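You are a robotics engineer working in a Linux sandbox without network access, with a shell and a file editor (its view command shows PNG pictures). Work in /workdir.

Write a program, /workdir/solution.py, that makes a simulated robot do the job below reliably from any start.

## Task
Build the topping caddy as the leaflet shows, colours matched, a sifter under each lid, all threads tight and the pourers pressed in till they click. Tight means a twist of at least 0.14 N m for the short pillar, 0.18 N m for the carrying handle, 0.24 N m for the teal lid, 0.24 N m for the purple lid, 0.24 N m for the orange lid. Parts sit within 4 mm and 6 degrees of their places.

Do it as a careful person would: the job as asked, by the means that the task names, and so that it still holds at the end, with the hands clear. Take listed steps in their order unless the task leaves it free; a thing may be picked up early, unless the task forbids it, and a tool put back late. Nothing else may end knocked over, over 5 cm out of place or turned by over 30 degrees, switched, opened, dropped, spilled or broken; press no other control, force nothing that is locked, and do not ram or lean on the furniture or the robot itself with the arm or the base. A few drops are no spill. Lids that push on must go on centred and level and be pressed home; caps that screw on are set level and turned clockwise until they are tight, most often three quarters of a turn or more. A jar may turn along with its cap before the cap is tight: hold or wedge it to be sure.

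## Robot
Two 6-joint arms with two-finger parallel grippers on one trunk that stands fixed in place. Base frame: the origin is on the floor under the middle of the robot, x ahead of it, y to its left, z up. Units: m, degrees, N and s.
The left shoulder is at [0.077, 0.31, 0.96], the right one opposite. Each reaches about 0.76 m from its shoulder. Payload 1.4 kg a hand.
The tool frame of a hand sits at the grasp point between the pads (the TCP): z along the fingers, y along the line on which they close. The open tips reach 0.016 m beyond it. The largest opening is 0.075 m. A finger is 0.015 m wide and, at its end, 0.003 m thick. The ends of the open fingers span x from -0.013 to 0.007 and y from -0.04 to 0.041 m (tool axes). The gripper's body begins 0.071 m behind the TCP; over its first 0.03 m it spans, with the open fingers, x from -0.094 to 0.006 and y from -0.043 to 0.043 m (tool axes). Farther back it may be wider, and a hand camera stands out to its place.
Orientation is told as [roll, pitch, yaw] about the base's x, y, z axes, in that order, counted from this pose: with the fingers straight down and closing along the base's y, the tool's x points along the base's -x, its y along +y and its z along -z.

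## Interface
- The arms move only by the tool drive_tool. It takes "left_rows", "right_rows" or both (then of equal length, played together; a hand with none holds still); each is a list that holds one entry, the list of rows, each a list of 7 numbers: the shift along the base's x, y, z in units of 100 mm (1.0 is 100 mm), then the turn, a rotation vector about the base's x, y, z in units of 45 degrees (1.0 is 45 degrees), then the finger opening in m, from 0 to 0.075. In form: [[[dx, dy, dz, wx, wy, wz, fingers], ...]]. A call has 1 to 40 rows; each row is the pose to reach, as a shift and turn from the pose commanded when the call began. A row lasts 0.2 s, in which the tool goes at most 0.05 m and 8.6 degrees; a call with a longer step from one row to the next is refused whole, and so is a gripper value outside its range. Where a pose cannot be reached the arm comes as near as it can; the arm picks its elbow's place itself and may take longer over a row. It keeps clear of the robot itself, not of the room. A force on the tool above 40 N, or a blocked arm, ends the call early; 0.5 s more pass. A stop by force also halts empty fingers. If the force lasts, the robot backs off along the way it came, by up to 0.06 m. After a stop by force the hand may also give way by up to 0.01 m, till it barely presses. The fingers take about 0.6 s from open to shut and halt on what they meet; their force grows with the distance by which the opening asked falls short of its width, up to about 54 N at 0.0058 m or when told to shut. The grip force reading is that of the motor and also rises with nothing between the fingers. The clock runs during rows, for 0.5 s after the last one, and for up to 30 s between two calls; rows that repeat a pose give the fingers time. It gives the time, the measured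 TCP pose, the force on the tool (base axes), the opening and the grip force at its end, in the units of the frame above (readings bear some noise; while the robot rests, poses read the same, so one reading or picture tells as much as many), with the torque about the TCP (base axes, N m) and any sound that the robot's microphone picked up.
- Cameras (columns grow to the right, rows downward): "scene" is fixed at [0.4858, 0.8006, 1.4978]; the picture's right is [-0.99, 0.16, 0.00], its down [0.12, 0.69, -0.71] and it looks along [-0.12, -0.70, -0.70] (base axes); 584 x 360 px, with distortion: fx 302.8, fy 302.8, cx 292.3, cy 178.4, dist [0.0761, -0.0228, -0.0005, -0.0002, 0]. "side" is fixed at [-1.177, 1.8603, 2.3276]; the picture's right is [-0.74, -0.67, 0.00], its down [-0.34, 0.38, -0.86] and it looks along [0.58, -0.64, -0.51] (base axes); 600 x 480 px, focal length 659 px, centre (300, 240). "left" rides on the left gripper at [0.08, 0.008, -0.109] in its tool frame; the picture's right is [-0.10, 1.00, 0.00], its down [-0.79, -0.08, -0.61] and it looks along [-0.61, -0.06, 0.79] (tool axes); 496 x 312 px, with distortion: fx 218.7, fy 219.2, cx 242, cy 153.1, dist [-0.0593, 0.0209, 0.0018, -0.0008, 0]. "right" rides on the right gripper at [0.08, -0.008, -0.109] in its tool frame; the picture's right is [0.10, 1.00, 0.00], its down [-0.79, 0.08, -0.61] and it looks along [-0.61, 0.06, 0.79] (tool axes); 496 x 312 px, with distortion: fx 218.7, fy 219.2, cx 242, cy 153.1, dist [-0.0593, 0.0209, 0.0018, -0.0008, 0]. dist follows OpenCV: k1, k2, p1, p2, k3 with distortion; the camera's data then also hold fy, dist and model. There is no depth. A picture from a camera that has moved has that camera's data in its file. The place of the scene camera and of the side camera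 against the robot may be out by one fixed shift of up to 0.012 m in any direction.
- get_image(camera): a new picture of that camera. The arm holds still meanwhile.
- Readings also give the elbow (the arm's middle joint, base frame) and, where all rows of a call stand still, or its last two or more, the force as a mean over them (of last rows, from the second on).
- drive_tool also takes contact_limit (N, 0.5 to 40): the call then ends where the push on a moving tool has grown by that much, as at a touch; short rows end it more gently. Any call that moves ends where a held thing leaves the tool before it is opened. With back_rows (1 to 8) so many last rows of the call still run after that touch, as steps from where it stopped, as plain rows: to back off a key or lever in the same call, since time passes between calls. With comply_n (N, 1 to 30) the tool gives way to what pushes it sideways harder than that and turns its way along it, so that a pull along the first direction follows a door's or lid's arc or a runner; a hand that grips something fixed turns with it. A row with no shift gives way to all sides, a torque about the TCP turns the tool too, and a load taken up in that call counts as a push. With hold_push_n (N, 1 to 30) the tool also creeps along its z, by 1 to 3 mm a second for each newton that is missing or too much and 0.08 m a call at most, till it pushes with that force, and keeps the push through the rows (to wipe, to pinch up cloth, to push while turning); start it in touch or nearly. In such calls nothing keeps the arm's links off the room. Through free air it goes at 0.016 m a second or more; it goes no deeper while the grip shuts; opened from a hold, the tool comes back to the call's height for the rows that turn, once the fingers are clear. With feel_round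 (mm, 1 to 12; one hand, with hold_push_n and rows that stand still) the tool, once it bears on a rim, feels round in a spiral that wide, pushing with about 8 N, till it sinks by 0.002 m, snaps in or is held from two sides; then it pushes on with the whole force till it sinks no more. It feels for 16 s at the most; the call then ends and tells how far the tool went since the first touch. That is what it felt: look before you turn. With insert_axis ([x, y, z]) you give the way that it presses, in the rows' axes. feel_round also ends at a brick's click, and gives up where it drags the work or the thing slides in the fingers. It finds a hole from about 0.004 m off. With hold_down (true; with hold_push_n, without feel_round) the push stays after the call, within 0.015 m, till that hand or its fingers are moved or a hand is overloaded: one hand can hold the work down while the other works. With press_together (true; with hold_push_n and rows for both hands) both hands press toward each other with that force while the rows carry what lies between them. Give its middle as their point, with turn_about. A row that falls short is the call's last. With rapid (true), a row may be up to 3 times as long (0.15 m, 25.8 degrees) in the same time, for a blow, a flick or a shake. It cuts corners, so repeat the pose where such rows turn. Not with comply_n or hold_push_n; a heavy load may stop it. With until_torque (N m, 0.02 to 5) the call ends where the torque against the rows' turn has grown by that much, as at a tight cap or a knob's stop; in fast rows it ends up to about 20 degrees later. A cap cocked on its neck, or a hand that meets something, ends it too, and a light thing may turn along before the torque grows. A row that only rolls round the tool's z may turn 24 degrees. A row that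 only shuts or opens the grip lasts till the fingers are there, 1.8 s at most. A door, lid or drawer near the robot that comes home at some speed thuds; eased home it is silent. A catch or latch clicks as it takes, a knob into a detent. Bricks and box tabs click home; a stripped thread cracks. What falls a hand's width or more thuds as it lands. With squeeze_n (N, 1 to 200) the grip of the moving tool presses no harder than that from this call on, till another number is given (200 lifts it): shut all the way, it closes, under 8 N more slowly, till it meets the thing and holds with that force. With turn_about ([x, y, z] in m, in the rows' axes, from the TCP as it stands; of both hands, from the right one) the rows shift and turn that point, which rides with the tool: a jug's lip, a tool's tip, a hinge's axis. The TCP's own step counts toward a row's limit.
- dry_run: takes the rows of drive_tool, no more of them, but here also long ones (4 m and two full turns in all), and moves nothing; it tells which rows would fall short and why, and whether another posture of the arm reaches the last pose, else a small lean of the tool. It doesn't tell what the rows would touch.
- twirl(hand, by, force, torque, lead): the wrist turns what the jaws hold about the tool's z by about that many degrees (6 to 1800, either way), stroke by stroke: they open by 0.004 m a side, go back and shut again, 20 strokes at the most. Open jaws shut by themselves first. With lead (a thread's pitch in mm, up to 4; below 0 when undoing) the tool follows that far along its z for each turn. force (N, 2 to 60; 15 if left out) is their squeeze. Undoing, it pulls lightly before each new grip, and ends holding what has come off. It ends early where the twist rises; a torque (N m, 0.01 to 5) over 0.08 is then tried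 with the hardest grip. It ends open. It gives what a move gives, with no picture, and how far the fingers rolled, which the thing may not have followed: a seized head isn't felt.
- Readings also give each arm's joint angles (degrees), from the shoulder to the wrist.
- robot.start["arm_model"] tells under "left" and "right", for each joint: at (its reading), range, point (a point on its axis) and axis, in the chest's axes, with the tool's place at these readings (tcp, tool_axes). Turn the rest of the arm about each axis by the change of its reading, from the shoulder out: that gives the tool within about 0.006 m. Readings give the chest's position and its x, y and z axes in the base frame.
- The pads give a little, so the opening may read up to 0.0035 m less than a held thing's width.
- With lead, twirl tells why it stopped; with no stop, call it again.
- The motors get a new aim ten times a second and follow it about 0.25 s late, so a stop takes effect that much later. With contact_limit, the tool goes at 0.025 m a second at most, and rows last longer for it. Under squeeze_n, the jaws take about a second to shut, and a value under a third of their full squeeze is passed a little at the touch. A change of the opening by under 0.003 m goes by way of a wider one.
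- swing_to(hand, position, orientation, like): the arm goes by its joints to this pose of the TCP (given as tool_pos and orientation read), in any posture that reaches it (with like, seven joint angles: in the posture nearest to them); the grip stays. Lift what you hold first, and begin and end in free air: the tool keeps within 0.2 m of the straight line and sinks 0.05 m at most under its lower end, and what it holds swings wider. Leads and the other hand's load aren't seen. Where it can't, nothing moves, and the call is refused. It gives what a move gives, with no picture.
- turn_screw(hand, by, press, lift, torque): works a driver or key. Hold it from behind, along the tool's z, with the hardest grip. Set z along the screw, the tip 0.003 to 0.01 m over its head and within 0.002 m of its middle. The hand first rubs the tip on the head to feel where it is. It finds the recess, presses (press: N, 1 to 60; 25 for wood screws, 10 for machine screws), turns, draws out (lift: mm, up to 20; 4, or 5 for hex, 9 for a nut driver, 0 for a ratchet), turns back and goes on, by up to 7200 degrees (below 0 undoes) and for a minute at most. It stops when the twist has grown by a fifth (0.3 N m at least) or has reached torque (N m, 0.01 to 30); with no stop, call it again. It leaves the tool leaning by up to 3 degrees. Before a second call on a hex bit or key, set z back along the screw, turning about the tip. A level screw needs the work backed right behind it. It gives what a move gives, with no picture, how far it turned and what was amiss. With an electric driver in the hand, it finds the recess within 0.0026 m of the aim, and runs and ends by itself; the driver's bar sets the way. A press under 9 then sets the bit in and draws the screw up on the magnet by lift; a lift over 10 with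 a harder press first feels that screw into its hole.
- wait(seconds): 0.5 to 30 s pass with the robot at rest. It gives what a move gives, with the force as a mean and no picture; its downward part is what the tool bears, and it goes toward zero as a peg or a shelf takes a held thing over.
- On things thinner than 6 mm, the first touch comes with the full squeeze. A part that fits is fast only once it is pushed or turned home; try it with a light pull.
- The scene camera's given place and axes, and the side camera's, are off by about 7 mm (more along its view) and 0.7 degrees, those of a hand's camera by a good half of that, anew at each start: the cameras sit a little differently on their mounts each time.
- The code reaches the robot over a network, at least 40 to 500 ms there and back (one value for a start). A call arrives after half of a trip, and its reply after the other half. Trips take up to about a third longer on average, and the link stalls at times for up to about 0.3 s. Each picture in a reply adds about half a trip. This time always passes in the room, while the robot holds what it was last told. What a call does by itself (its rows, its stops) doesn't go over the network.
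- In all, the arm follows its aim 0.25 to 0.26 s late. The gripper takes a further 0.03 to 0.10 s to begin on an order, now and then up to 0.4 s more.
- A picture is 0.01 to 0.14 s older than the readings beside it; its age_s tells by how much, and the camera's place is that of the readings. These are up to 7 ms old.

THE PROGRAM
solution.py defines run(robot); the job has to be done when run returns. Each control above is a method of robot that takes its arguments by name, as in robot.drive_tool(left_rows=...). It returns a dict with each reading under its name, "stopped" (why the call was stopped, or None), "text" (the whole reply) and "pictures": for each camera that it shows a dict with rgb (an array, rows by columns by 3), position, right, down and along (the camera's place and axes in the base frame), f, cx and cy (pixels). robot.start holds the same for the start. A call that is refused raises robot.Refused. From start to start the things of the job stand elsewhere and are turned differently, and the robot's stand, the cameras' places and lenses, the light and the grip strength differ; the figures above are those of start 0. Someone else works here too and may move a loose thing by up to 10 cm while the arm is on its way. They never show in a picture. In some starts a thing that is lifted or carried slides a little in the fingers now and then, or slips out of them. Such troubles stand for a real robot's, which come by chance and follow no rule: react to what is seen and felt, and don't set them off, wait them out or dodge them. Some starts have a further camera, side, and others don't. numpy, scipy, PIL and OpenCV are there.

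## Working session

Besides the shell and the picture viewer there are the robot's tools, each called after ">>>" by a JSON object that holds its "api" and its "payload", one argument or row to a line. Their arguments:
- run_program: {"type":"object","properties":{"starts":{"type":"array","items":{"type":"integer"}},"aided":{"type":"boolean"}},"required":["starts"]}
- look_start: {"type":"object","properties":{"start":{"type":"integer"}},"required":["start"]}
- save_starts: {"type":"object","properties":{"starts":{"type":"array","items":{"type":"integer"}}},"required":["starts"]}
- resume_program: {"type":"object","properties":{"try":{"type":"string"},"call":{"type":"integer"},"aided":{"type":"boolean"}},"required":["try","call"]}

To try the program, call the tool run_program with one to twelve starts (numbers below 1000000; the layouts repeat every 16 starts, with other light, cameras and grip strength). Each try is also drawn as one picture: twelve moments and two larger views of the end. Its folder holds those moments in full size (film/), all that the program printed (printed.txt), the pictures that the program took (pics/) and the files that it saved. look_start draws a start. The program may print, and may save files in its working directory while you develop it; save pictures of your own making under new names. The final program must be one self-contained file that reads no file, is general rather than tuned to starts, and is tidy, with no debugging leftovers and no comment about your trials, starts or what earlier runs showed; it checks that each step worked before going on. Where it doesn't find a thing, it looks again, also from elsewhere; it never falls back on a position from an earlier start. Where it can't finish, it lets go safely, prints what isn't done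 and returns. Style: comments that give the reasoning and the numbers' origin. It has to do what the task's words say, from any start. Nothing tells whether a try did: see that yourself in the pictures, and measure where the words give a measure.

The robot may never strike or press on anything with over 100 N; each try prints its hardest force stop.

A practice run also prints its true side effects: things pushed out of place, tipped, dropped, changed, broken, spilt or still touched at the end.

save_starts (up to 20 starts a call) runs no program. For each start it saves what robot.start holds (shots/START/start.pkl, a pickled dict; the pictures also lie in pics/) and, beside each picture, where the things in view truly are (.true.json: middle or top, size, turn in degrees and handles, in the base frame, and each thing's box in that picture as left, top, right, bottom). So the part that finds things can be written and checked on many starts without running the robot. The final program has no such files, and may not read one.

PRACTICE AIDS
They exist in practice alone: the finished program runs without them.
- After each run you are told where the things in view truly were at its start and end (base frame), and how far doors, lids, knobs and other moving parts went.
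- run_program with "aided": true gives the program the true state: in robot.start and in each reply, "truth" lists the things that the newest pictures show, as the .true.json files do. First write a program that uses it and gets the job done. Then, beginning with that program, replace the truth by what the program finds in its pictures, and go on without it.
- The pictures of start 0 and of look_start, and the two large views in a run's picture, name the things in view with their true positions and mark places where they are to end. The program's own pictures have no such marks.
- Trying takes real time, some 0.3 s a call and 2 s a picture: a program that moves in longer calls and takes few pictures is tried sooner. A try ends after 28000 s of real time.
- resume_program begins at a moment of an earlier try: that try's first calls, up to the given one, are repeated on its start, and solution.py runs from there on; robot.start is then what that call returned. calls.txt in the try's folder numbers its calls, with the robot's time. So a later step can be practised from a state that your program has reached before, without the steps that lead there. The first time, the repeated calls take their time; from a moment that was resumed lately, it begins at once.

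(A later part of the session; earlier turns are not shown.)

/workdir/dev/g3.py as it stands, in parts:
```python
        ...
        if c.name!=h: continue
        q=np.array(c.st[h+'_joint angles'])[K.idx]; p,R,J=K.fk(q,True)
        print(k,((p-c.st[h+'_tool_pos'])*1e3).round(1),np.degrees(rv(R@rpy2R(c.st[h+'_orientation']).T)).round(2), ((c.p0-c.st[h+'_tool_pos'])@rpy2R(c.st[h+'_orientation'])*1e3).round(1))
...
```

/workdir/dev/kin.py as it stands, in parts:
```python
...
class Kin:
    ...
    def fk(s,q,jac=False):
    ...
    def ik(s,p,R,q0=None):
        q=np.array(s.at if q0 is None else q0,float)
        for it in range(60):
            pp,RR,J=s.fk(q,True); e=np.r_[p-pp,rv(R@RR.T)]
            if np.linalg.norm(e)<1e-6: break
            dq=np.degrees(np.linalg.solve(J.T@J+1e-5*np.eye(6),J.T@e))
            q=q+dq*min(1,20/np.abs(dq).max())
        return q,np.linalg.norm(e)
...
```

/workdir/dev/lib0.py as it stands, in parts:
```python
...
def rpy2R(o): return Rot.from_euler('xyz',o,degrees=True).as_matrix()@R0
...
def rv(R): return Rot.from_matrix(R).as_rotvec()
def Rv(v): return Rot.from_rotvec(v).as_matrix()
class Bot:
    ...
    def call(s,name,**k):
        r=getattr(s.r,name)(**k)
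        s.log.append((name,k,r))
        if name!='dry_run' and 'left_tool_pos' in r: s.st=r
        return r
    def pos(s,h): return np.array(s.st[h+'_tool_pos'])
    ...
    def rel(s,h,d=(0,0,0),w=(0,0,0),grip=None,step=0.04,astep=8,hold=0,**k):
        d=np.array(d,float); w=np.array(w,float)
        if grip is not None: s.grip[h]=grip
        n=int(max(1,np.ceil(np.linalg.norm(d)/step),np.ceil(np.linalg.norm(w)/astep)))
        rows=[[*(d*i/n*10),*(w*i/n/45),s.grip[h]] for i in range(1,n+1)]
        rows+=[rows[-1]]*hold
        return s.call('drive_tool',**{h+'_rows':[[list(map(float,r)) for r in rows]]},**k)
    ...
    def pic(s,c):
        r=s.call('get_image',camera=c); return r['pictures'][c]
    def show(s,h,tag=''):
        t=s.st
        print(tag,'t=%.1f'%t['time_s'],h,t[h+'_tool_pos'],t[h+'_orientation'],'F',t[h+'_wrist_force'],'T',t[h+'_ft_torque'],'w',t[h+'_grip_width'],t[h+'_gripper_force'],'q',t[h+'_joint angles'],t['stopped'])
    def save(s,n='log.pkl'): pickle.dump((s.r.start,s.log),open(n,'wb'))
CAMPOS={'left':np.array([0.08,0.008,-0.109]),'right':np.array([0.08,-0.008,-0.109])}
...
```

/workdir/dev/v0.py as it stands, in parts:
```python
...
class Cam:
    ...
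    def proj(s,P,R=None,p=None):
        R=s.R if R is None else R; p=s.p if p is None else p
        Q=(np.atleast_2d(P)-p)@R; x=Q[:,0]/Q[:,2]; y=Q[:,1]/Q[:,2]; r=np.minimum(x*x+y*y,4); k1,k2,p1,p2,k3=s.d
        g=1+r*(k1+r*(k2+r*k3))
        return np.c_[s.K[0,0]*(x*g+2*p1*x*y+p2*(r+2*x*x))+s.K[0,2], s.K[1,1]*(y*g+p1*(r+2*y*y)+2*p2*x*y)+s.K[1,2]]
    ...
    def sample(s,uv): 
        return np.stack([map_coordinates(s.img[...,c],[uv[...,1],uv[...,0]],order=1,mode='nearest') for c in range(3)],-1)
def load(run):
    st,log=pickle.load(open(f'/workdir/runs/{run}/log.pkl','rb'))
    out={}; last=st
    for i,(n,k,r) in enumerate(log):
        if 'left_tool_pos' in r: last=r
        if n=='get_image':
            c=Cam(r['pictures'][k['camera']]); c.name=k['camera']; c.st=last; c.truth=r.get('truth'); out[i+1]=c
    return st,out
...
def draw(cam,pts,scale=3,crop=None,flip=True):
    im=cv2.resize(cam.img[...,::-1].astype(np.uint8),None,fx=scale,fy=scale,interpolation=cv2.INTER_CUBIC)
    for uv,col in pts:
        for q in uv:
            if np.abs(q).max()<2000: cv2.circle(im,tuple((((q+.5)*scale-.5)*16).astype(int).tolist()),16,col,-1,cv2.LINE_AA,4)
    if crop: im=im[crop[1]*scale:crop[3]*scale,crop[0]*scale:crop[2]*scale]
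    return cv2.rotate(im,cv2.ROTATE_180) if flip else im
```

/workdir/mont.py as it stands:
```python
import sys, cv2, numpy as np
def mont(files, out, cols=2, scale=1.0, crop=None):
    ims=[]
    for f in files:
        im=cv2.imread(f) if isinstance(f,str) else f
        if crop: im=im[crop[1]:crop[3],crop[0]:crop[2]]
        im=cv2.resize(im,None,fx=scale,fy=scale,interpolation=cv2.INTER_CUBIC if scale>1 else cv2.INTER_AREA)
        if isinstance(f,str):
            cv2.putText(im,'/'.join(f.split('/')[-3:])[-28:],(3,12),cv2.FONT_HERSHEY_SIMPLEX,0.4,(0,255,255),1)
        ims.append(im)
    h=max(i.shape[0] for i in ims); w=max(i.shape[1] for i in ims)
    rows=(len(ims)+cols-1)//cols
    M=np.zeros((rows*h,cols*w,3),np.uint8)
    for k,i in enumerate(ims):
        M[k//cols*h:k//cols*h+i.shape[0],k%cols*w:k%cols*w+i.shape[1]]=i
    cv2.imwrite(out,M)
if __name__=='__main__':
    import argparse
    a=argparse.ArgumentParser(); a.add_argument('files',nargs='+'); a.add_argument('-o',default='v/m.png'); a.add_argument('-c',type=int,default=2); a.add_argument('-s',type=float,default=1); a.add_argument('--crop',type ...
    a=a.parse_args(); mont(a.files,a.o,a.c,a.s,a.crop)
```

```bash
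cd /workdir; cat > solution.py <<'E'
import sys; sys.path.insert(0,'/workdir/dev')
from lib0 import *
def run(robot):
    b=Bot(robot)
    def go(h,p,o,**k):
        b.go(h,p,o,**k); b.go(h,p,o,hold=1); b.show(h,str(len(b.log)+1))
    go('right',[0.40,-0.20,0.93],[0,-30,45]); 
    go('right',[0.42,-0.02,0.92],[0,-30,60]); b.pic('right')
    for g in (0.05,0.025,0.0,0.075):
        b.rel('right',grip=g,hold=2); b.pic('right')
    go('right',[0.40,-0.08,0.93],[0,-60,90])
    go('left',[0.40,0.12,0.87],[0,0,0]); b.pic('right'); b.pic('left'); b.pic('scene')
    go('left',[0.40,0.12,0.87],[0,0,-90]); b.pic('right'); b.pic('left')
    for g in (0.05,0.025,0.0):
        b.rel('left',grip=g,hold=2); b.pic('left')
    b.pic('right')
    go('left',[0.40,0.12,0.87],[0,0,80],grip=0.075); b.pic('right'); b.pic('left')
    go('left',[0.40,0.12,0.87],[0,-45,0],grip=0.075); b.pic('right'); b.pic('left')
    b.save()
E
```

```text
(no output)
```

>>> {"api": "run_program", "payload": {
  "starts": [0]
}}

```text
start 0: the program ran to its end; ended at 53 s after 39 calls; force stops 0; side effects: none; picture: runs/004_start0/film.png
truly, at the start (base frame, m): caddy base middle [0.478, 0.062, 0.757], turned -89.0 degrees; guard plate middle [0.588, 0.402, 0.751], turned -92.0 degrees; green cruet middle [0.737, -0.113, 0.807], turned -141.0 degrees; red cruet middle [0.732, -0.255, 0.807], turned -139.0 degrees; yellow cruet middle [0.621, -0.153, 0.807], turned -144.0 degrees; teal shaker middle [0.45, 0.37, 0.784], turned -65.0 degrees; sifter insert middle [0.342, 0.268, 0.749], turned -85.0 degrees; purple shaker middle [0.449, 0.497, 0.784], turned -83.0 degrees; sifter insert middle [0.349, 0.351, 0.749], turned -70.0 degrees; orange shaker middle [0.423,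 0.251, 0.784], turned -62.0 degrees; sifter insert middle [0.371, 0.483, 0.749], turned -46.0 degrees; short pillar middle [0.449, -0.102, 0.768], turned -113.0 degrees; carrying handle middle [0.535, -0.32, 0.813], turned -90.0 degrees; green pourer middle [0.535, -0.26, 0.776], turned -90.0 degrees; red pourer middle [0.535, -0.14, 0.776], turned -90.0 degrees; yellow pourer middle [0.535, -0.2, 0.776], turned -90.0 degrees
truly, at the end (base frame, m): caddy base middle [0.478, 0.062, 0.757], turned -89.0 degrees; guard plate middle [0.588, 0.402, 0.751], turned -92.0 degrees; green cruet middle [0.737, -0.113, 0.807], turned -141.0 degrees; red cruet middle [0.732, -0.255, 0.807], turned -139.0 degrees; yellow cruet middle [0.621, -0.153, 0.807], turned -144.0 degrees; teal shaker middle [0.45, 0.37, 0.784], turned -65.0 degrees; sifter insert middle [0.342, 0.268, 0.749], turned -85.0 degrees; purple shaker middle [0.449, 0.497, 0.784], turned -83.0 degrees; sifter insert middle [0.349, 0.351, 0.749], turned -70.0 degrees; orange shaker middle [0.423, 0.251, 0.784], turned -62.0 degrees; sifter insert middle [0.371, 0.483, 0.749], turned -46.0 degrees; short pillar middle [0.449, -0.102, 0.768], turned -113.0 degrees; carrying handle middle [0.535, -0.32, 0.813], turned -90.0 degrees; green pourer middle [0.535, -0.26, 0.776], turned -90.0 degrees; red pourer middle [0.535, -0.14, 0.776], turned -90.0 degrees; yellow pourer middle [0.535, -0.2, 0.776], turned -90.0 degrees
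3 t=3.7 right [0.4004, -0.1997, 0.9293] [0.2, -29.8, 44.7] F [-1.7, -0.9, -0.5] T [-0.04, 0.01, 0.0] w 0.0749 0.0 q [12.5, 4.3, 0.0, 113.5, 36.4, 74.5, -28.7] None
5 t=6.8 right [0.4212, -0.0201, 0.9182] [0.0, -29.9, 60.0] F [0.7, 0.9, 0.1] T [0.02, 0.03, 0.01] w 0.0749 0.2 q [35.4, 25.6, 0.0, 89.2, 37.6, 78.0, -21.6] None
16 t=20.1 right [0.3977, -0.0801, 0.9276] [1.1, -59.9, 89.2] F [-1.0, 0.4, -1.0] T [0.0, -0.01, -0.02] w 0.0749 0.1 q [16.1, 15.4, 0.0, 111.3, 28.5, 33.6, -60.3] None
18 t=24.4 left [0.4003, 0.1205, 0.8694] [0.4, 0.0, 0.1] F [-2.2, 0.2, -1.3] T [0.01, 0.0, -0.01] w 0.0747 0.1 q [25.2, 37.2, 0.0, 80.4, 62.6, 90.3, 25.2] None
23 t=30.6 left [0.4004, 0.12, 0.8699] [0.2, 0.1, -90.5] F [2.0, -0.8, 0.0] T [0.05, -0.04, 0.03] w 0.0747 0.1 q [33.4, 33.2, 0.0, 86.8, 59.9, 90.2, -57.0] None
34 t=45.6 left [0.3992, 0.1216, 0.8696] [0.2, -0.1, 80.0] F [1.2, -0.4, 0.2] T [0.02, 0.02, 0.01] w 0.075 0.1 q [21.3, 26.2, 0.0, 97.7, 56.3, 90.1, 101.3] None
38 t=51.2 left [0.3993, 0.1183, 0.8708] [-0.6, -45.1, 0.0] F [-0.1, 0.3, 2.1] T [0.03, 0.06, -0.01] w 0.075 0.1 q [35.5, 8.0, 0.0, 130.9, 1.6, 113.7, 26.6] None
```

```bash
cd /workdir/dev; rm -f ../v/*.png; cat > g4.py <<'E'
from v0 import *
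import sys; sys.path.insert(0,'/workdir')
from mont import mont
st,C=load('004_start0'); print({k:c.name for k,c in C.items()})
ks=[k for k,c in C.items() if c.name=='right']
mont([draw(C[k],[],2) for k in ks[3:4]+ks[5:]],'../v/a.png',2,0.8)
E
python3 g4.py
```

```text
{5: 'right', 7: 'right', 9: 'right', 11: 'right', 13: 'right', 18: 'right', 19: 'left', 20: 'scene', 23: 'right', 24: 'left', 26: 'left', 28: 'left', 30: 'left', 31: 'right', 34: 'right', 35: 'left', 38: 'right', 39: 'left'}
```

View /workdir/v/a.png

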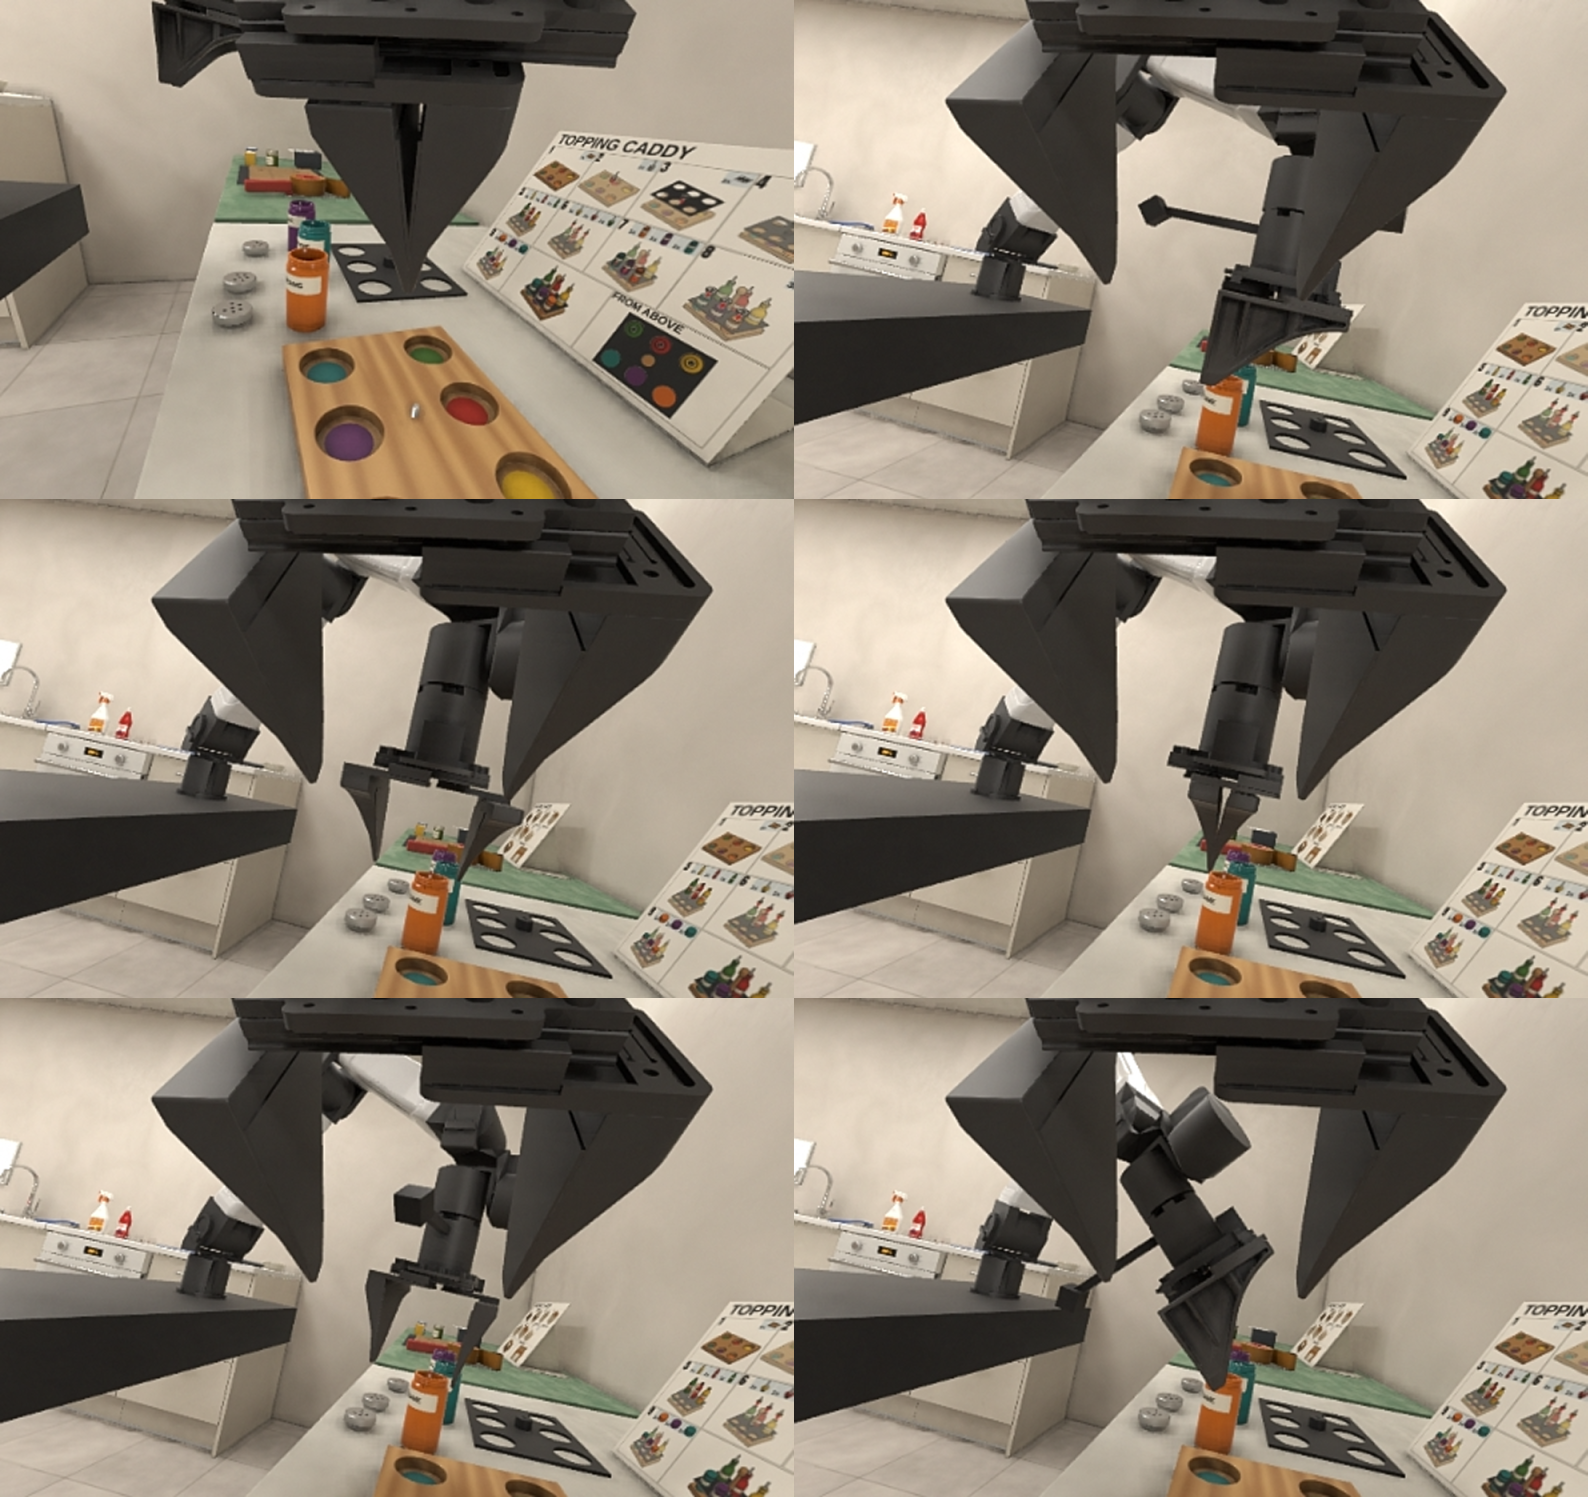

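```bash
cd /workdir/dev; cat > g5.py <<'E'
from v0 import *
from kin import Kin
import sys; sys.path.insert(0,'/workdir')
from mont import mont
st,C=load('004_start0')
OFF={'left':([-0.05,2.15,-2.06,3.19,2.36,0.27],[-2.1,-2,-1.3]),'right':([1.52,-2.78,3.73,-5.14,1.57,-1.78],[0.5,4,9.3])}
K={h:Kin(st,h) for h in OFF}
def true(c,h): return K[h].fk(np.array(c.st[h+'_joint angles'])[K[h].idx]+OFF[h][0])
def ortho(k,plane,val,ur,vr,s=4):
    c=C[k]; p,R=true(c,'right'); Rr=rpy2R(c.st['right_orientation']); c.R=R@Rr.T@c.R0; c.p=p+R@(CAMPOS['right']+np.array(OFF['right'][1])*1e-3)
    p,R=true(c,'left')
    U,V=np.meshgrid(np.arange(*ur,1/s),np.arange(*vr,1/s))
    P=np.stack([U,0*U+val,V] if plane=='y' else [0*U+val,U,V],-1).reshape(-1,3)*1e-3
    im=c.sample(c.proj(P@R.T+p)).reshape(*U.shape,3)[...,::-1]; im=(255*(im/255)**.6).astype(np.uint8).copy()
    for u in range(ur[0],ur[1],20):
        cv2.line(im,((u-ur[0])*s,0),((u-ur[0])*s,2000),(0,0,255) if u==0 else (0,200,0),1); cv2.putText(im,str(u),((u-ur[0])*s+2,12),0,.45,(255,0,0))
    for v in range(vr[0],vr[1],20):
        cv2.line(im,(0,(v-vr[0])*s),(2000,(v-vr[0])*s),(0,0,255) if v==0 else (0,200,0),1); cv2.putText(im,str(v),(0,(v-vr[0])*s-2),0,.45,(255,0,0))
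    return im
mont([ortho(38,'y',-39,(-120,40),(-120,40)),ortho(23,'x',-10,(-80,80),(-120,40)),ortho(38,'y',0,(-140,120),(-260,0),2.5.__int__()),ortho(31,'x',-10,(-80,80),(-120,40))],'../v/a.png',2,1)
E
python3 g5.py
```

```text
(no output)
```

View /workdir/v/a.png

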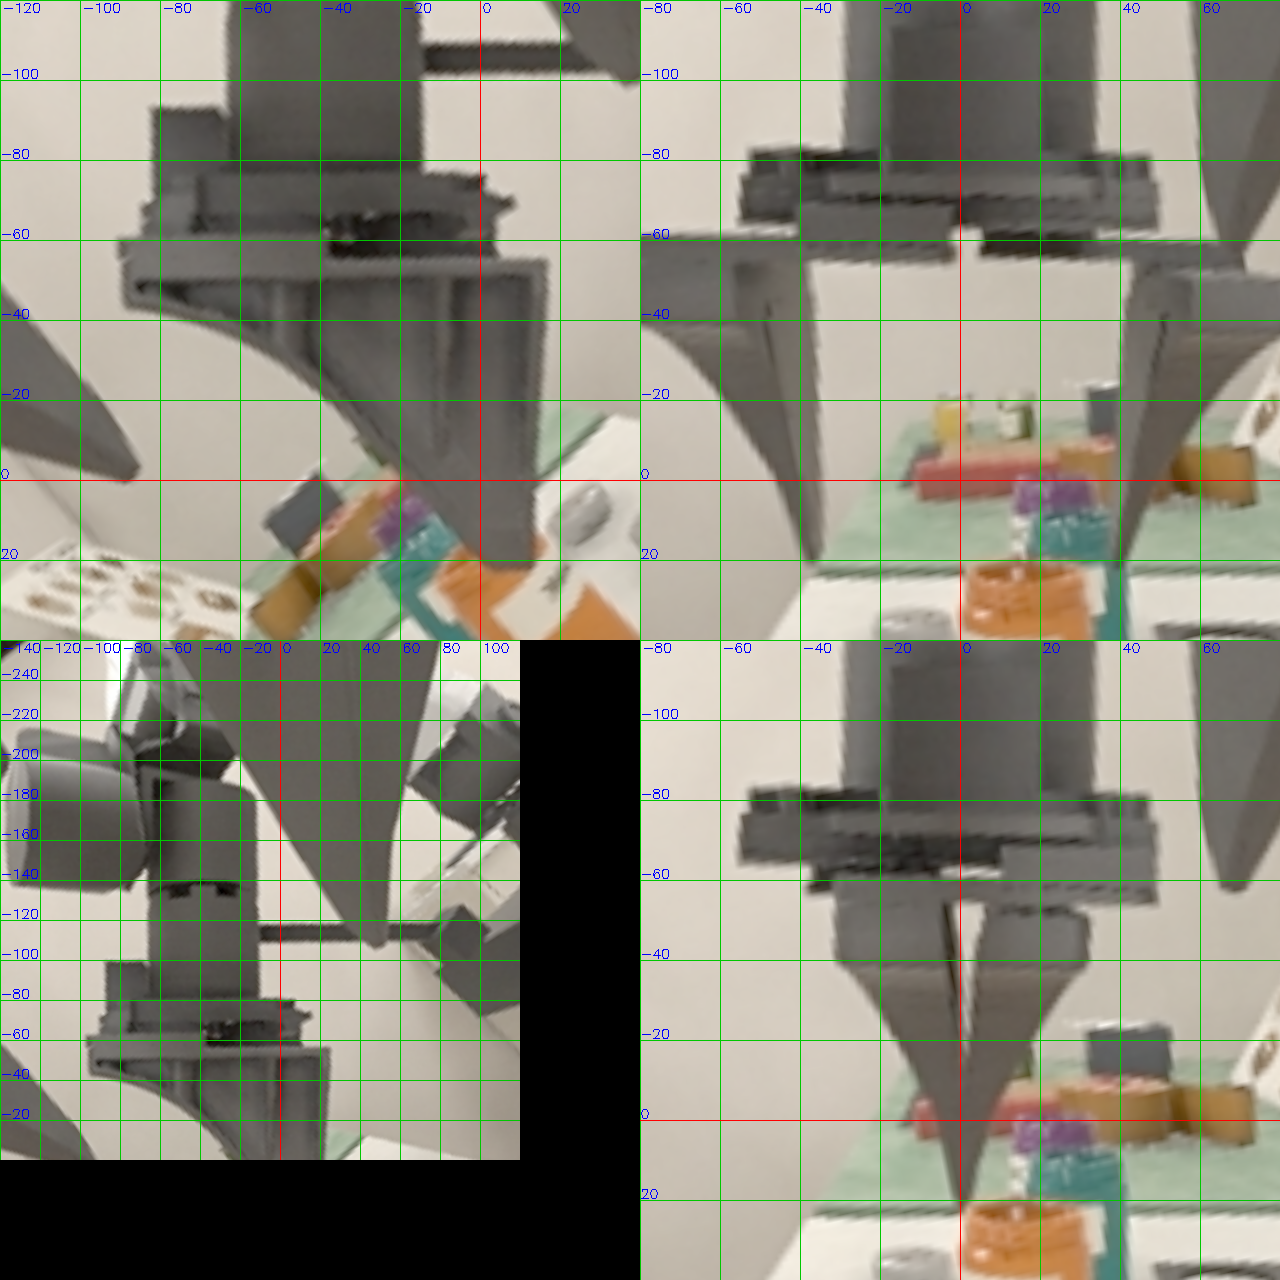

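```bash
cd /workdir; cat > dev/q0.py <<'E'
from lib0 import *
from kin import Kin
OFF={'left':np.array([-0.05,2.15,-2.06,3.19,2.36,0.27]),'right':np.array([1.52,-2.78,3.73,-5.14,1.57,-1.78])}
class B(Bot):
    def __init__(s,r):
        super().__init__(r); st=r.start if 'arm_model' in r.start else pickle.load(open('/workdir/shots/0/start.pkl','rb'))
        s.K={h:Kin(st,h) for h in OFF}
    def q(s,h): return np.array(s.st[h+'_joint angles'])[s.K[h].idx]
    def true(s,h): return s.K[h].fk(s.q(h)+OFF[h])
    def tgo(s,h,p,o,n=2,**k):
        q,e=s.K[h].ik(np.array(p),rpy2R(o),s.q(h)); p,R=s.K[h].fk(q-OFF[h])
        for i in range(n): r=s.go(h,p,R,**k)
        s.show(h,'tgo err %s'%((s.pos(h)-p)*1e3).round(1)); return r
    def tr(s,*names):
        for t in s.st.get('truth',[]):
            if any(n in t['name'] for n in names): print('   truth',t['name'],t['centre'],t['yaw'],t['tilt'])
E
cat > solution.py <<'E'
import sys; sys.path.insert(0,'/workdir/dev')
from q0 import *
def run(robot):
    b=B(robot); h='left'
    b.tgo(h,[0.40,0.1,0.90],[0,-10,-60])
    for ax in range(3):
        for sg in (1,-1):
            out=[]; p0=b.pos(h); R=b.R(h)
            for i in range(8):
                d=np.zeros(3); d[ax]=0.001*sg; b.rel(h,d); out.append(((b.pos(h)-p0)*1e3).round(1).tolist())
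            print(ax,sg,out,b.st[h+'_wrist_force'],np.degrees(rv(b.R(h)@R.T)).round(2))
    p0=b.pos(h)
    for i in range(3):
        b.call('wait',seconds=1); print('wait',((b.pos(h)-p0)*1e3).round(1),b.st[h+'_wrist_force'])
    b.tgo(h,[0.3955,0.061,0.81],[0,0,-90],grip=0.04); b.pic('left')
    b.tgo(h,[0.3955,0.061,0.771],[0,0,-90],n=1,contact_limit=8); b.pic('left')
    r=b.rel(h,grip=0.0,squeeze_n=40); b.show(h); b.tr('base')
    r=b.rel(h,[0,-0.07,0],step=0.01); b.show(h); b.tr('base')
    r=b.rel(h,[0,0,0],[0,0,15],astep=3); b.show(h); b.tr('base')
    r=b.rel(h,[0.02,0,0],[0,0,-15],astep=3); b.show(h); b.tr('base')
    b.rel(h,grip=0.04); b.rel(h,[0,0,0.08]); b.pic('scene'); b.tr('base')
    b.save()
E
```

```text
(no output)
```

>>> {"api": "run_program", "payload": {
  "starts": [0],
  "aided": true
}}

```text
start 0: the program ran to its end; ended at 80 s after 65 calls; force stops 0; side effects: none; picture: runs/005_start0/film.png
truly, at the start (base frame, m): caddy base middle [0.478, 0.062, 0.757], turned -89.0 degrees; guard plate middle [0.588, 0.402, 0.751], turned -92.0 degrees; green cruet middle [0.737, -0.113, 0.807], turned -141.0 degrees; red cruet middle [0.732, -0.255, 0.807], turned -139.0 degrees; yellow cruet middle [0.621, -0.153, 0.807], turned -144.0 degrees; teal shaker middle [0.45, 0.37, 0.784], turned -65.0 degrees; sifter insert middle [0.342, 0.268, 0.749], turned -85.0 degrees; purple shaker middle [0.449, 0.497, 0.784], turned -83.0 degrees; sifter insert middle [0.349, 0.351, 0.749], turned -70.0 degrees; orange shaker middle [0.423, 0.251, 0.784], turned -62.0 degrees; sifter insert middle [0.371, 0.483, 0.749], turned -46.0 degrees; short pillar middle [0.449, -0.102, 0.768], turned -113.0 degrees; carrying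 handle middle [0.535, -0.32, 0.813], turned -90.0 degrees; green pourer middle [0.535, -0.26, 0.776], turned -90.0 degrees; red pourer middle [0.535, -0.14, 0.776], turned -90.0 degrees; yellow pourer middle [0.535, -0.2, 0.776], turned -90.0 degrees
truly, at the end (base frame, m): caddy base middle [0.487, 0.019, 0.757], turned -83.0 degrees; guard plate middle [0.588, 0.402, 0.751], turned -92.0 degrees; green cruet middle [0.737, -0.113, 0.807], turned -141.0 degrees; red cruet middle [0.732, -0.255, 0.807], turned -139.0 degrees; yellow cruet middle [0.621, -0.153, 0.807], turned -144.0 degrees; teal shaker middle [0.45, 0.37, 0.784], turned -65.0 degrees; sifter insert middle [0.342, 0.268, 0.749], turned -85.0 degrees; purple shaker middle [0.449, 0.497, 0.784], turned -83.0 degrees; sifter insert middle [0.349, 0.351, 0.749], turned -70.0 degrees; orange shaker middle [0.423, 0.251, 0.784], turned -62.0 degrees; sifter insert middle [0.371, 0.483, 0.749], turned -46.0 degrees; short pillar middle [0.454, -0.113, 0.768], turned -112.0 degrees; carrying handle middle [0.535, -0.32, 0.813], turned -90.0 degrees; green pourer middle [0.535, -0.26, 0.776], turned -90.0 degrees; red pourer middle [0.535, -0.14, 0.776], turned -90.0 degrees; yellow pourer middle [0.535, -0.2, 0.776], turned -90.0 degrees
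0.6], [2.5, -1.0, -0.4], [3.2, -1.2, -0.2], [4.0, -1.5, -0.2], [4.9, -1.9, 0.7], [6.2, -2.0, 0.4], [7.1, -2.1, 0.2], [8.2, -1.2, 0.2]] [-1.2, 0.4, -0.1] [-0.04 -0.13 -0.08]
0 -1 [[0.0, 0.0, 0.0], [-0.9, -0.2, -0.8], [-0.9, -0.2, -0.8], [-2.8, 0.5, -3.1], [-4.0, 0.8, -2.6], [-4.6, 0.8, -2.7], [-5.9, 1.3, -3.4], [-6.6, 0.8, -3.3]] [1.3, -0.8, 0.4] [ 0.29  0.5  -0.17]
1 1 [[0.1, 1.3, 0.0], [-1.1, 1.6, 0.0], [-1.0, 3.1, 0.4], [-1.1, 2.8, 0.2], [-1.4, 4.3, 0.3], [-0.8, 5.4, 0.3], [-0.8, 6.3, 0.5], [-0.9, 7.8, 0.8]] [3.0, -1.3, 1.8] [ 0.05 -0.08  0.22]
1 -1 [[-0.4, -0.8, -0.6], [-0.7, -1.2, -0.5], [-0.7, -1.9, -0.2], [-0.1, -2.8, 0.7], [0.8, -3.6, 1.4], [0.6, -4.8, 2.4], [0.5, -6.0, 2.0], [0.9, -6.8, 1.9]] [-0.9, 1.1, 0.5] [-0.48 -0.16 -0.32]
2 1 [[0.0, 0.0, 0.0], [-0.7, -1.3, 1.7], [-0.2, -1.3, 2.3], [-0.7, -1.0, 2.6], [-0.1, -0.6, 3.7], [-0.3, -1.0, 4.4], [-0.7, -1.1, 5.3], [-0.9, -0.8, 5.5]] [-1.2, 0.6, -1.6] [0.17 0.32 0.05]
2 -1 [[0.9, -1.1, 1.6], [1.5, -0.4, 1.0], [0.9, -0.2, -0.6], [0.9, -0.2, -0.6], [0.9, 0.5, -2.4], [0.3, -0.2, -2.3], [0.6, -0.4, -2.4], [-0.2, -0.6, -5.2]] [-4.8, 3.7, 0.1] [-0.13 -0.18  0.02]
wait [0.2 0.4 0.1] [-1.2, 0.2, 0.5]
wait [0.2 0.4 0.1] [-0.5, 0.0, 1.1]
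wait [0.2 0.4 0.1] [-0.1, 0.2, 1.1]
tgo err [ 0.6 -0.4  1.1] t=64.7 left [0.3969, 0.0506, 0.8159] [0.9, -4.1, -90.2] F [-0.3, 0.3, -0.4] T [0.01, 0.06, -0.01] w 0.04 0.0 q [40.1, 42.7, 0.0, 83.3, 50.7, 87.5, -49.9] None
tgo err [ 0.9 -0.9 -0.8] t=67.6 left [0.3976, 0.0498, 0.7754] [1.0, -3.9, -90.6] F [-0.3, 0.1, 1.2] T [0.01, 0.04, 0.02] w 0.04 0.0 q [40.2, 46.9, 0.0, 85.8, 44.0, 87.7, -50.3] None
 t=70.8 left [0.3932, 0.0516, 0.7728] [0.3, -3.4, -90.3] F [-1.0, 0.2, 0.6] T [-0.01, -0.03, 0.11] w 0.0109 32.9 q [40.4, 47.1, 0.0, 86.2, 44.3, 87.6, -49.9] None
   truth caddy base [0.479, 0.062, 0.757] -90.0 0
 t=73.2 left [0.3912, 0.012, 0.7734] [-0.6, 1.9, -87.1] F [-1.7, 6.5, 0.9] T [0.13, 0.03, 0.35] w 0.011 32.5 q [45.2, 57.4, 0.0, 67.2, 57.1, 90.9, -41.9] None
   truth caddy base [0.479, 0.032, 0.757] -86.0 0
 t=75.1 left [0.3939, -0.0054, 0.7745] [1.2, -0.4, -78.3] F [1.4, 0.4, 1.7] T [0.13, 0.0, -0.41] w 0.011 33.1 q [45.7, 58.9, 0.0, 63.7, 56.4, 90.8, -32.6] None
   truth caddy base [0.481, 0.024, 0.757] -79.0 0
 t=77.0 left [0.4017, -0.0028, 0.7739] [-2.0, -0.3, -86.7] F [-5.3, 5.2, 5.2] T [-0.01, 0.06, 0.61] w 0.0116 35.0 q [44.6, 61.4, 0.0, 59.1, 60.7, 88.3, -42.1] None
   truth caddy base [0.487, 0.019, 0.757] -83.0 0
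   truth caddy base [0.487, 0.019, 0.757] -83.0 0
```

```bash
cd /workdir; d=$(ls -d runs/* | tail -1); head -12 $d/printed.txt
```

```text
tgo err [ 0.8  0.1 -0.3] t=3.8 left [0.4018, 0.0912, 0.9049] [-0.2, -14.0, -60.6] F [-1.1, 1.2, -0.2] T [0.03, -0.05, 0.04] w 0.0747 0.1 q [31.5, 26.9, 0.0, 87.4, 53.5, 83.0, -28.3] None
0 1 [[1.7, -1.1, -0.6], [2.5, -1.0, -0.4], [3.2, -1.2, -0.2], [4.0, -1.5, -0.2], [4.9, -1.9, 0.7], [6.2, -2.0, 0.4], [7.1, -2.1, 0.2], [8.2, -1.2, 0.2]] [-1.2, 0.4, -0.1] [-0.04 -0.13 -0.08]
0 -1 [[0.0, 0.0, 0.0], [-0.9, -0.2, -0.8], [-0.9, -0.2, -0.8], [-2.8, 0.5, -3.1], [-4.0, 0.8, -2.6], [-4.6, 0.8, -2.7], [-5.9, 1.3, -3.4], [-6.6, 0.8, -3.3]] [1.3, -0.8, 0.4] [ 0.29  0.5  -0.17]
1 1 [[0.1, 1.3, 0.0], [-1.1, 1.6, 0.0], [-1.0, 3.1, 0.4], [-1.1, 2.8, 0.2], [-1.4, 4.3, 0.3], [-0.8, 5.4, 0.3], [-0.8, 6.3, 0.5], [-0.9, 7.8, 0.8]] [3.0, -1.3, 1.8] [ 0.05 -0.08  0.22]
1 -1 [[-0.4, -0.8, -0.6], [-0.7, -1.2, -0.5], [-0.7, -1.9, -0.2], [-0.1, -2.8, 0.7], [0.8, -3.6, 1.4], [0.6, -4.8, 2.4], [0.5, -6.0, 2.0], [0.9, -6.8, 1.9]] [-0.9, 1.1, 0.5] [-0.48 -0.16 -0.32]
2 1 [[0.0, 0.0, 0.0], [-0.7, -1.3, 1.7], [-0.2, -1.3, 2.3], [-0.7, -1.0, 2.6], [-0.1, -0.6, 3.7], [-0.3, -1.0, 4.4], [-0.7, -1.1, 5.3], [-0.9, -0.8, 5.5]] [-1.2, 0.6, -1.6] [0.17 0.32 0.05]
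2 -1 [[0.9, -1.1, 1.6], [1.5, -0.4, 1.0], [0.9, -0.2, -0.6], [0.9, -0.2, -0.6], [0.9, 0.5, -2.4], [0.3, -0.2, -2.3], [0.6, -0.4, -2.4], [-0.2, -0.6, -5.2]] [-4.8, 3.7, 0.1] [-0.13 -0.18  0.02]
wait [0.2 0.4 0.1] [-1.2, 0.2, 0.5]
wait [0.2 0.4 0.1] [-0.5, 0.0, 1.1]
wait [0.2 0.4 0.1] [-0.1, 0.2, 1.1]
tgo err [ 0.6 -0.4  1.1] t=64.7 left [0.3969, 0.0506, 0.8159] [0.9, -4.1, -90.2] F [-0.3, 0.3, -0.4] T [0.01, 0.06, -0.01] w 0.04 0.0 q [40.1, 42.7, 0.0, 83.3, 50.7, 87.5, -49.9] None
tgo err [ 0.9 -0.9 -0.8] t=67.6 left [0.3976, 0.0498, 0.7754] [1.0, -3.9, -90.6] F [-0.3, 0.1, 1.2] T [0.01, 0.04, 0.02] w 0.04 0.0 q [40.2, 46.9, 0.0, 85.8, 44.0, 87.7, -50.3] None
```

```bash
cd /workdir/dev; cat > k1.py <<'E'
from lib0 import *
from kin import Kin
import sys
np.set_printoptions(suppress=True,linewidth=200)
def track(run,h):
    st,log=pickle.load(open(f'/workdir/runs/{run}/log.pkl','rb')); K=Kin(st,h)
    p=np.array(st[h+'_tool_pos']); R=rpy2R(st[h+'_orientation']); out=[]
    for i,(n,k,r) in enumerate(log):
        if n=='drive_tool' and h+'_rows' in k:
            row=np.array(k[h+'_rows'][0][-1]); p=p+row[:3]/10; R=Rv(np.radians(row[3:6]*45))@R
        if n in('drive_tool','wait') and (n=='wait' or h+'_rows' in k):
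            q=np.array(r[h+'_joint angles'])[K.idx]; qm,_=K.ik(np.array(r[h+'_tool_pos']),rpy2R(r[h+'_orientation']),q); qc,_=K.ik(p,R,q); J=K.fk(q,True)[2]
            tau=J.T@np.r_[r[h+'_wrist_force'],r[h+'_ft_torque']]
            out.append((i+1,qc-qm,tau,(p-r[h+'_tool_pos'])*1e3,r['stopped'],r[h+'_wrist_force']))
    return out
if __name__=='__main__':
    o=track(sys.argv[1],sys.argv[2])
    for x in o[int(sys.argv[3]):int(sys.argv[4])]: print(x[0],x[1].round(2),x[2].round(2),x[3].round(1),x[4],x[5])
    D=np.radians([x[1] for x in o]); T=np.array([x[2] for x in o])
    for j in range(6): print(j,np.polyfit(D[:,j],T[:,j],1).round(2),np.corrcoef(D[:,j],T[:,j])[0,1].round(2),np.degrees(D[:,j]).std().round(2))
E
python3 k1.py 005_start0 left 44 70;  python3 k1.py 003_start0 right 0 14
```

```text
45 [ 0.1   0.05  0.    0.08 -0.    0.16] [-0.24 -0.22 -0.23 -0.07  0.13 -0.02] [-0.8 -0.4 -0.4] None [0.6, 0.3, 0.6]
46 [ 0.1   0.09  0.18 -0.14 -0.    0.16] [-0.13 -0.31 -0.16  0.06  0.07 -0.02] [-0.8 -0.4 -1.4] None [0.0, 0.4, 0.9]
47 [ 0.18  0.14 -0.09  0.08 -0.01  0.14] [ 0.3  -0.76 -0.8  -0.25 -0.14  0.04] [-0.8 -1.1 -0.6] None [0.6, -1.3, 2.0]
48 [ 0.05  0.22  0.05 -0.14 -0.01  0.11] [ 0.29 -0.21 -0.32 -0.16 -0.08 -0.04] [-0.2 -0.4 -1.7] None [0.3, -0.9, 0.5]
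49 [ 0.07  0.26  0.2  -0.24  0.04  0.12] [-0.13  0.22  0.03 -0.1   0.05 -0.02] [-0.5 -0.2 -2.6] None [0.6, 0.0, -0.6]
50 [-0.03  0.24 -0.18  0.09 -0.03  0.03] [-0.21  0.36  1.79  1.54  0.09  0.07] [ 0.3 -0.  -0.8] None [-4.8, 3.7, 0.1]
51 [ 0.03  0.25 -0.17  0.06 -0.02  0.09] [ 0.19 -0.09  0.24  0.31 -0.07  0.04] [ 0.1 -0.4 -0.9] None [-1.2, 0.2, 0.5]
52 [ 0.03  0.25 -0.17  0.06 -0.02  0.09] [ 0.11 -0.42 -0.18  0.07 -0.04  0.01] [ 0.1 -0.4 -0.9] None [-0.5, 0.0, 1.1]
53 [ 0.03  0.25 -0.17  0.06 -0.02  0.09] [-0.07 -0.41 -0.23  0.03  0.05  0.02] [ 0.1 -0.4 -0.9] None [-0.1, 0.2, 1.1]
54 [ 0.01  0.19  0.07 -0.28  0.14 -0.13] [-0.41  0.78  2.08  1.54  0.07  0.24] [ 0.5  0.1 -1.6] None [-4.6, 4.5, 0.3]
55 [ 0.11  0.16  0.44 -0.57  0.35 -0.25] [-0.02  0.27  0.28  0.15 -0.04  0.01] [-0.1  0.5 -2.8] None [-0.3, 0.3, -0.4]
57 [ 0.09 -0.1   0.74 -0.64  0.35 -0.1 ] [ 0.02 -0.39 -0.1   0.13 -0.    0.03] [-1.   1.4 -2. ] None [-0.3, 0.1, 1.2]
59 [-0.07 -0.25  0.3  -0.88  0.39 -0.51] [ 0.07 -0.1   0.18  0.2  -0.05  0.15] [ 3.4 -0.4  0.6] None [-1.0, 0.2, 0.6]
60 [ 1.47  0.11 -1.17 -4.22 -2.47 -2.14] [-2.02  0.82  1.84  1.54  0.64  0.41] [  5.4 -30.8   0. ] None [-1.7, 6.5, 0.9]
61 [ 0.14  0.15 -0.51 -2.41 -1.54  2.73] [-0.15 -0.77 -0.48 -0.02  0.34 -0.48] [  2.7 -13.4  -1.1] None [1.4, 0.4, 1.7]
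62 [ 0.33  0.07 -0.53 -4.06 -0.06 -3.64] [-0.79 -0.84  1.3   2.02  0.06  0.84] [ 14.9 -16.   -0.5] None [-5.3, 5.2, 5.2]
63 [ 0.16  0.17 -0.63 -1.03 -0.27 -1.07] [-0.43 -0.22  0.27  0.41  0.13  0.08] [ 4.5 -6.6  0.6] None [-0.8, 1.8, 1.1]
64 [ 0.07 -0.46  0.25  0.12 -0.11 -0.61] [-0.33 -0.1  -1.11 -1.37  0.11 -0.15] [-0.7 -0.1  2.6] None [4.4, -3.1, -1.2]
0 [-55.86  -0.06] -0.71 0.24
1 [19.15 -0.  ] 0.21 0.26
2 [-53.02  -0.08] -0.36 0.31
3 [-16.98   0.12] -0.4 0.88
4 [-11.06  -0.01] -0.68 0.39
5 [-10.73   0.  ] -0.86 0.68
38 [ 0.    0.64 -0.96  0.43  0.23  0.2 ] [ 0.1   0.75  1.76  1.38 -0.05 -0.03] [ 2.   0.5 -0.3] None [-5.0, -2.5, -1.2]
39 [-0.15  0.16  0.47 -0.22  0.19  0.05] [ 0.13 -0.04  0.51  0.57 -0.08  0.  ] [-1.1 -2.4 -3.1] None [-1.9, -0.7, 0.9]
41 [-0.06 -0.38 -0.03  0.2  -0.07 -0.27] [-0.21  0.11 -0.38 -0.24  0.06  0.02] [ 0.6 -0.2  2.4] None [1.7, 0.4, -0.8]
43 [-0.02  0.07 -0.67  0.4  -0.04 -0.08] [ 0.21  1.02  1.03  0.34 -0.1  -0.04] [1.8 0.8 2.8] None [-0.7, 0.0, -2.7]
44 [ 0.13  0.3  -0.21  0.01  0.01  0.08] [-0.53 -0.59 -1.77 -1.5   0.17 -0.07] [ 0.4  1.3 -1.3] None [6.3, 0.2, 0.8]
45 [ 0.01  0.52 -0.32  0.2  -0.02  0.06] [-0.11 -0.25 -0.1   0.06  0.07 -0.04] [-0.1  0.2 -2.7] None [-0.1, -0.3, 0.7]
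47 [ 0.11 -0.29  0.08  0.04  0.48 -0.11] [-0.3  -0.33 -0.5  -0.24  0.09 -0.01] [ 0.2 -0.6  1.8] None [1.1, -0.4, 0.5]
49 [ 0.14 -0.32 -0.45  0.39  0.48 -0.02] [ 0.3   1.13  0.84  0.2  -0.12  0.05] [1.2 0.  4.5] None [0.1, 0.7, -2.8]
50 [ 0.36 -0.53  0.36  0.07  0.22  0.14] [-0.31 -0.32 -0.7  -0.38  0.14 -0.  ] [-1.7  2.1  1.2] None [1.5, -0.7, 0.7]
51 [ 0.41  0.1  -0.09  0.4  -0.16  0.24] [-0.23 -0.31 -0.37 -0.16  0.08 -0.03] [-0.9  3.6 -1.1] None [0.3, -0.6, 0.8]
53 [ 0.24  0.58 -0.62  0.03  0.05  0.  ] [ 0.09  0.39  0.83  0.62 -0.04 -0.01] [ 2.3  1.7 -1.3] None [-2.3, 0.2, -0.6]
55 [ 0.04  0.28 -0.06 -0.12  0.44 -0.06] [ 0.03  0.22  0.3   0.16 -0.05 -0.03] [ 0.7 -0.8 -1.8] None [-0.5, -0.2, -0.4]
56 [ 0.1   0.3  -0.15 -0.24  0.45  0.05] [ 0.11 -0.02  0.31  0.25 -0.04  0.04] [ 1.4 -0.  -1. ] None [-1.3, -0.1, 0.2]
58 [ 0.02 -0.12 -0.48  0.2   0.3  -0.01] [ 0.38  0.08  0.13  0.06 -0.13  0.03] [ 1.9 -0.2  3.7] None [-0.5, 0.6, -0.2]
0 [-36.23   0.06] -0.44 0.17
1 [1.93 0.17] 0.03 0.44
2 [-62.85   0.1 ] -0.45 0.4
3 [-6.93  0.22] -0.04 0.25
4 [-0.47 -0.01] -0.02 0.24
5 [-2.72 -0.01] -0.26 0.22
```

```bash
cd /workdir/dev; rm -f ../v/*.png; cat > g6.py <<'E'
from v0 import *
from kin import Kin
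import sys; sys.path.insert(0,'/workdir')
from mont import mont
st,C=load('003_start0'); X,_=pickle.load(open('g2.pkl','rb'))
OFF={'left':([-0.05,2.15,-2.06,3.19,2.36,0.27],[-2.1,-2,-1.3]),'right':([1.52,-2.78,3.73,-5.14,1.57,-1.78],[0.5,4,9.3])}
K={h:Kin(st,h) for h in OFF}
for k,c in C.items():
    h=c.name
    if k in X:
        x=X[k]; t=np.array(c.st[h+'_tool_pos']); Q=Rv(x[3:]); c.R,c.p=Q@c.R0,Q@(c.p0-t)+t+x[:3]+[0,0,.001]
    else:
        p,R=K[h].fk(np.array(c.st[h+'_joint angles'])[K[h].idx]+OFF[h][0]); Rr=rpy2R(c.st[h+'_orientation']); c.R=R@Rr.T@c.R0; c.p=p+R@(CAMPOS[h]+np.array(OFF[h][1])*1e-3)
def ortho(k,xy,w,h,s):
    c=C[k]; d=np.r_[xy,0]-c.p; el=np.degrees(np.arctan2(c.p[2]-0.74-h/2000,np.hypot(*d[:2]))); d[2]=0; d/=np.linalg.norm(d); r=np.array([d[1],-d[0],0])
    U,V=np.meshgrid(np.arange(-w,w,1/s),np.arange(h,-20,-1/s))
    P=np.r_[xy,.74]+(U.reshape(-1,1)*r+V.reshape(-1,1)*[0,0,1])*1e-3
    uv=c.proj(P).reshape(*U.shape,2).astype(np.float32)
    im=cv2.remap(c.img[...,::-1].astype(np.uint8),uv[...,0],uv[...,1],cv2.INTER_CUBIC)
    for u in range(-w,w,10): cv2.line(im,((u+w)*s,0),((u+w)*s,2000),(0,0,255) if u==0 else (0,200,0),1)
    for v in range(-10,h,10):
        cv2.line(im,(0,(h-v)*s),(2000,(h-v)*s),(0,0,255) if v==0 else (0,200,0),1); cv2.putText(im,str(v),(0,(h-v)*s-2),0,.45,(255,0,0))
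    cv2.putText(im,'el %.0f'%el,(60,14),0,.45,(255,0,0))
    return im
if __name__=='__main__':
    A=np.hstack([ortho(42,(.449,-.102),20,70,7),ortho(48,(.535,-.2),20,70,7),ortho(33,(.349,.351),30,70,7),ortho(61,(.349,-.194),30,70,7),ortho(15,(.478,.062),20,70,7)])
    B=np.hstack([ortho(52,(.535,-.32),30,150,4),ortho(48,(.621,-.153),30,150,4),ortho(57,(.621,-.153),30,150,4),ortho(69,(.423,.251),30,150,4),ortho(27,(.45,.37),30,150,4),ortho(21,(.588,.402),30,150,4),ortho(48,(.535,-.32),30,150,4)])
    cv2.imwrite('../v/a.png',np.vstack([A,B]))
E
python3 g6.py
```

```text
(no output)
```

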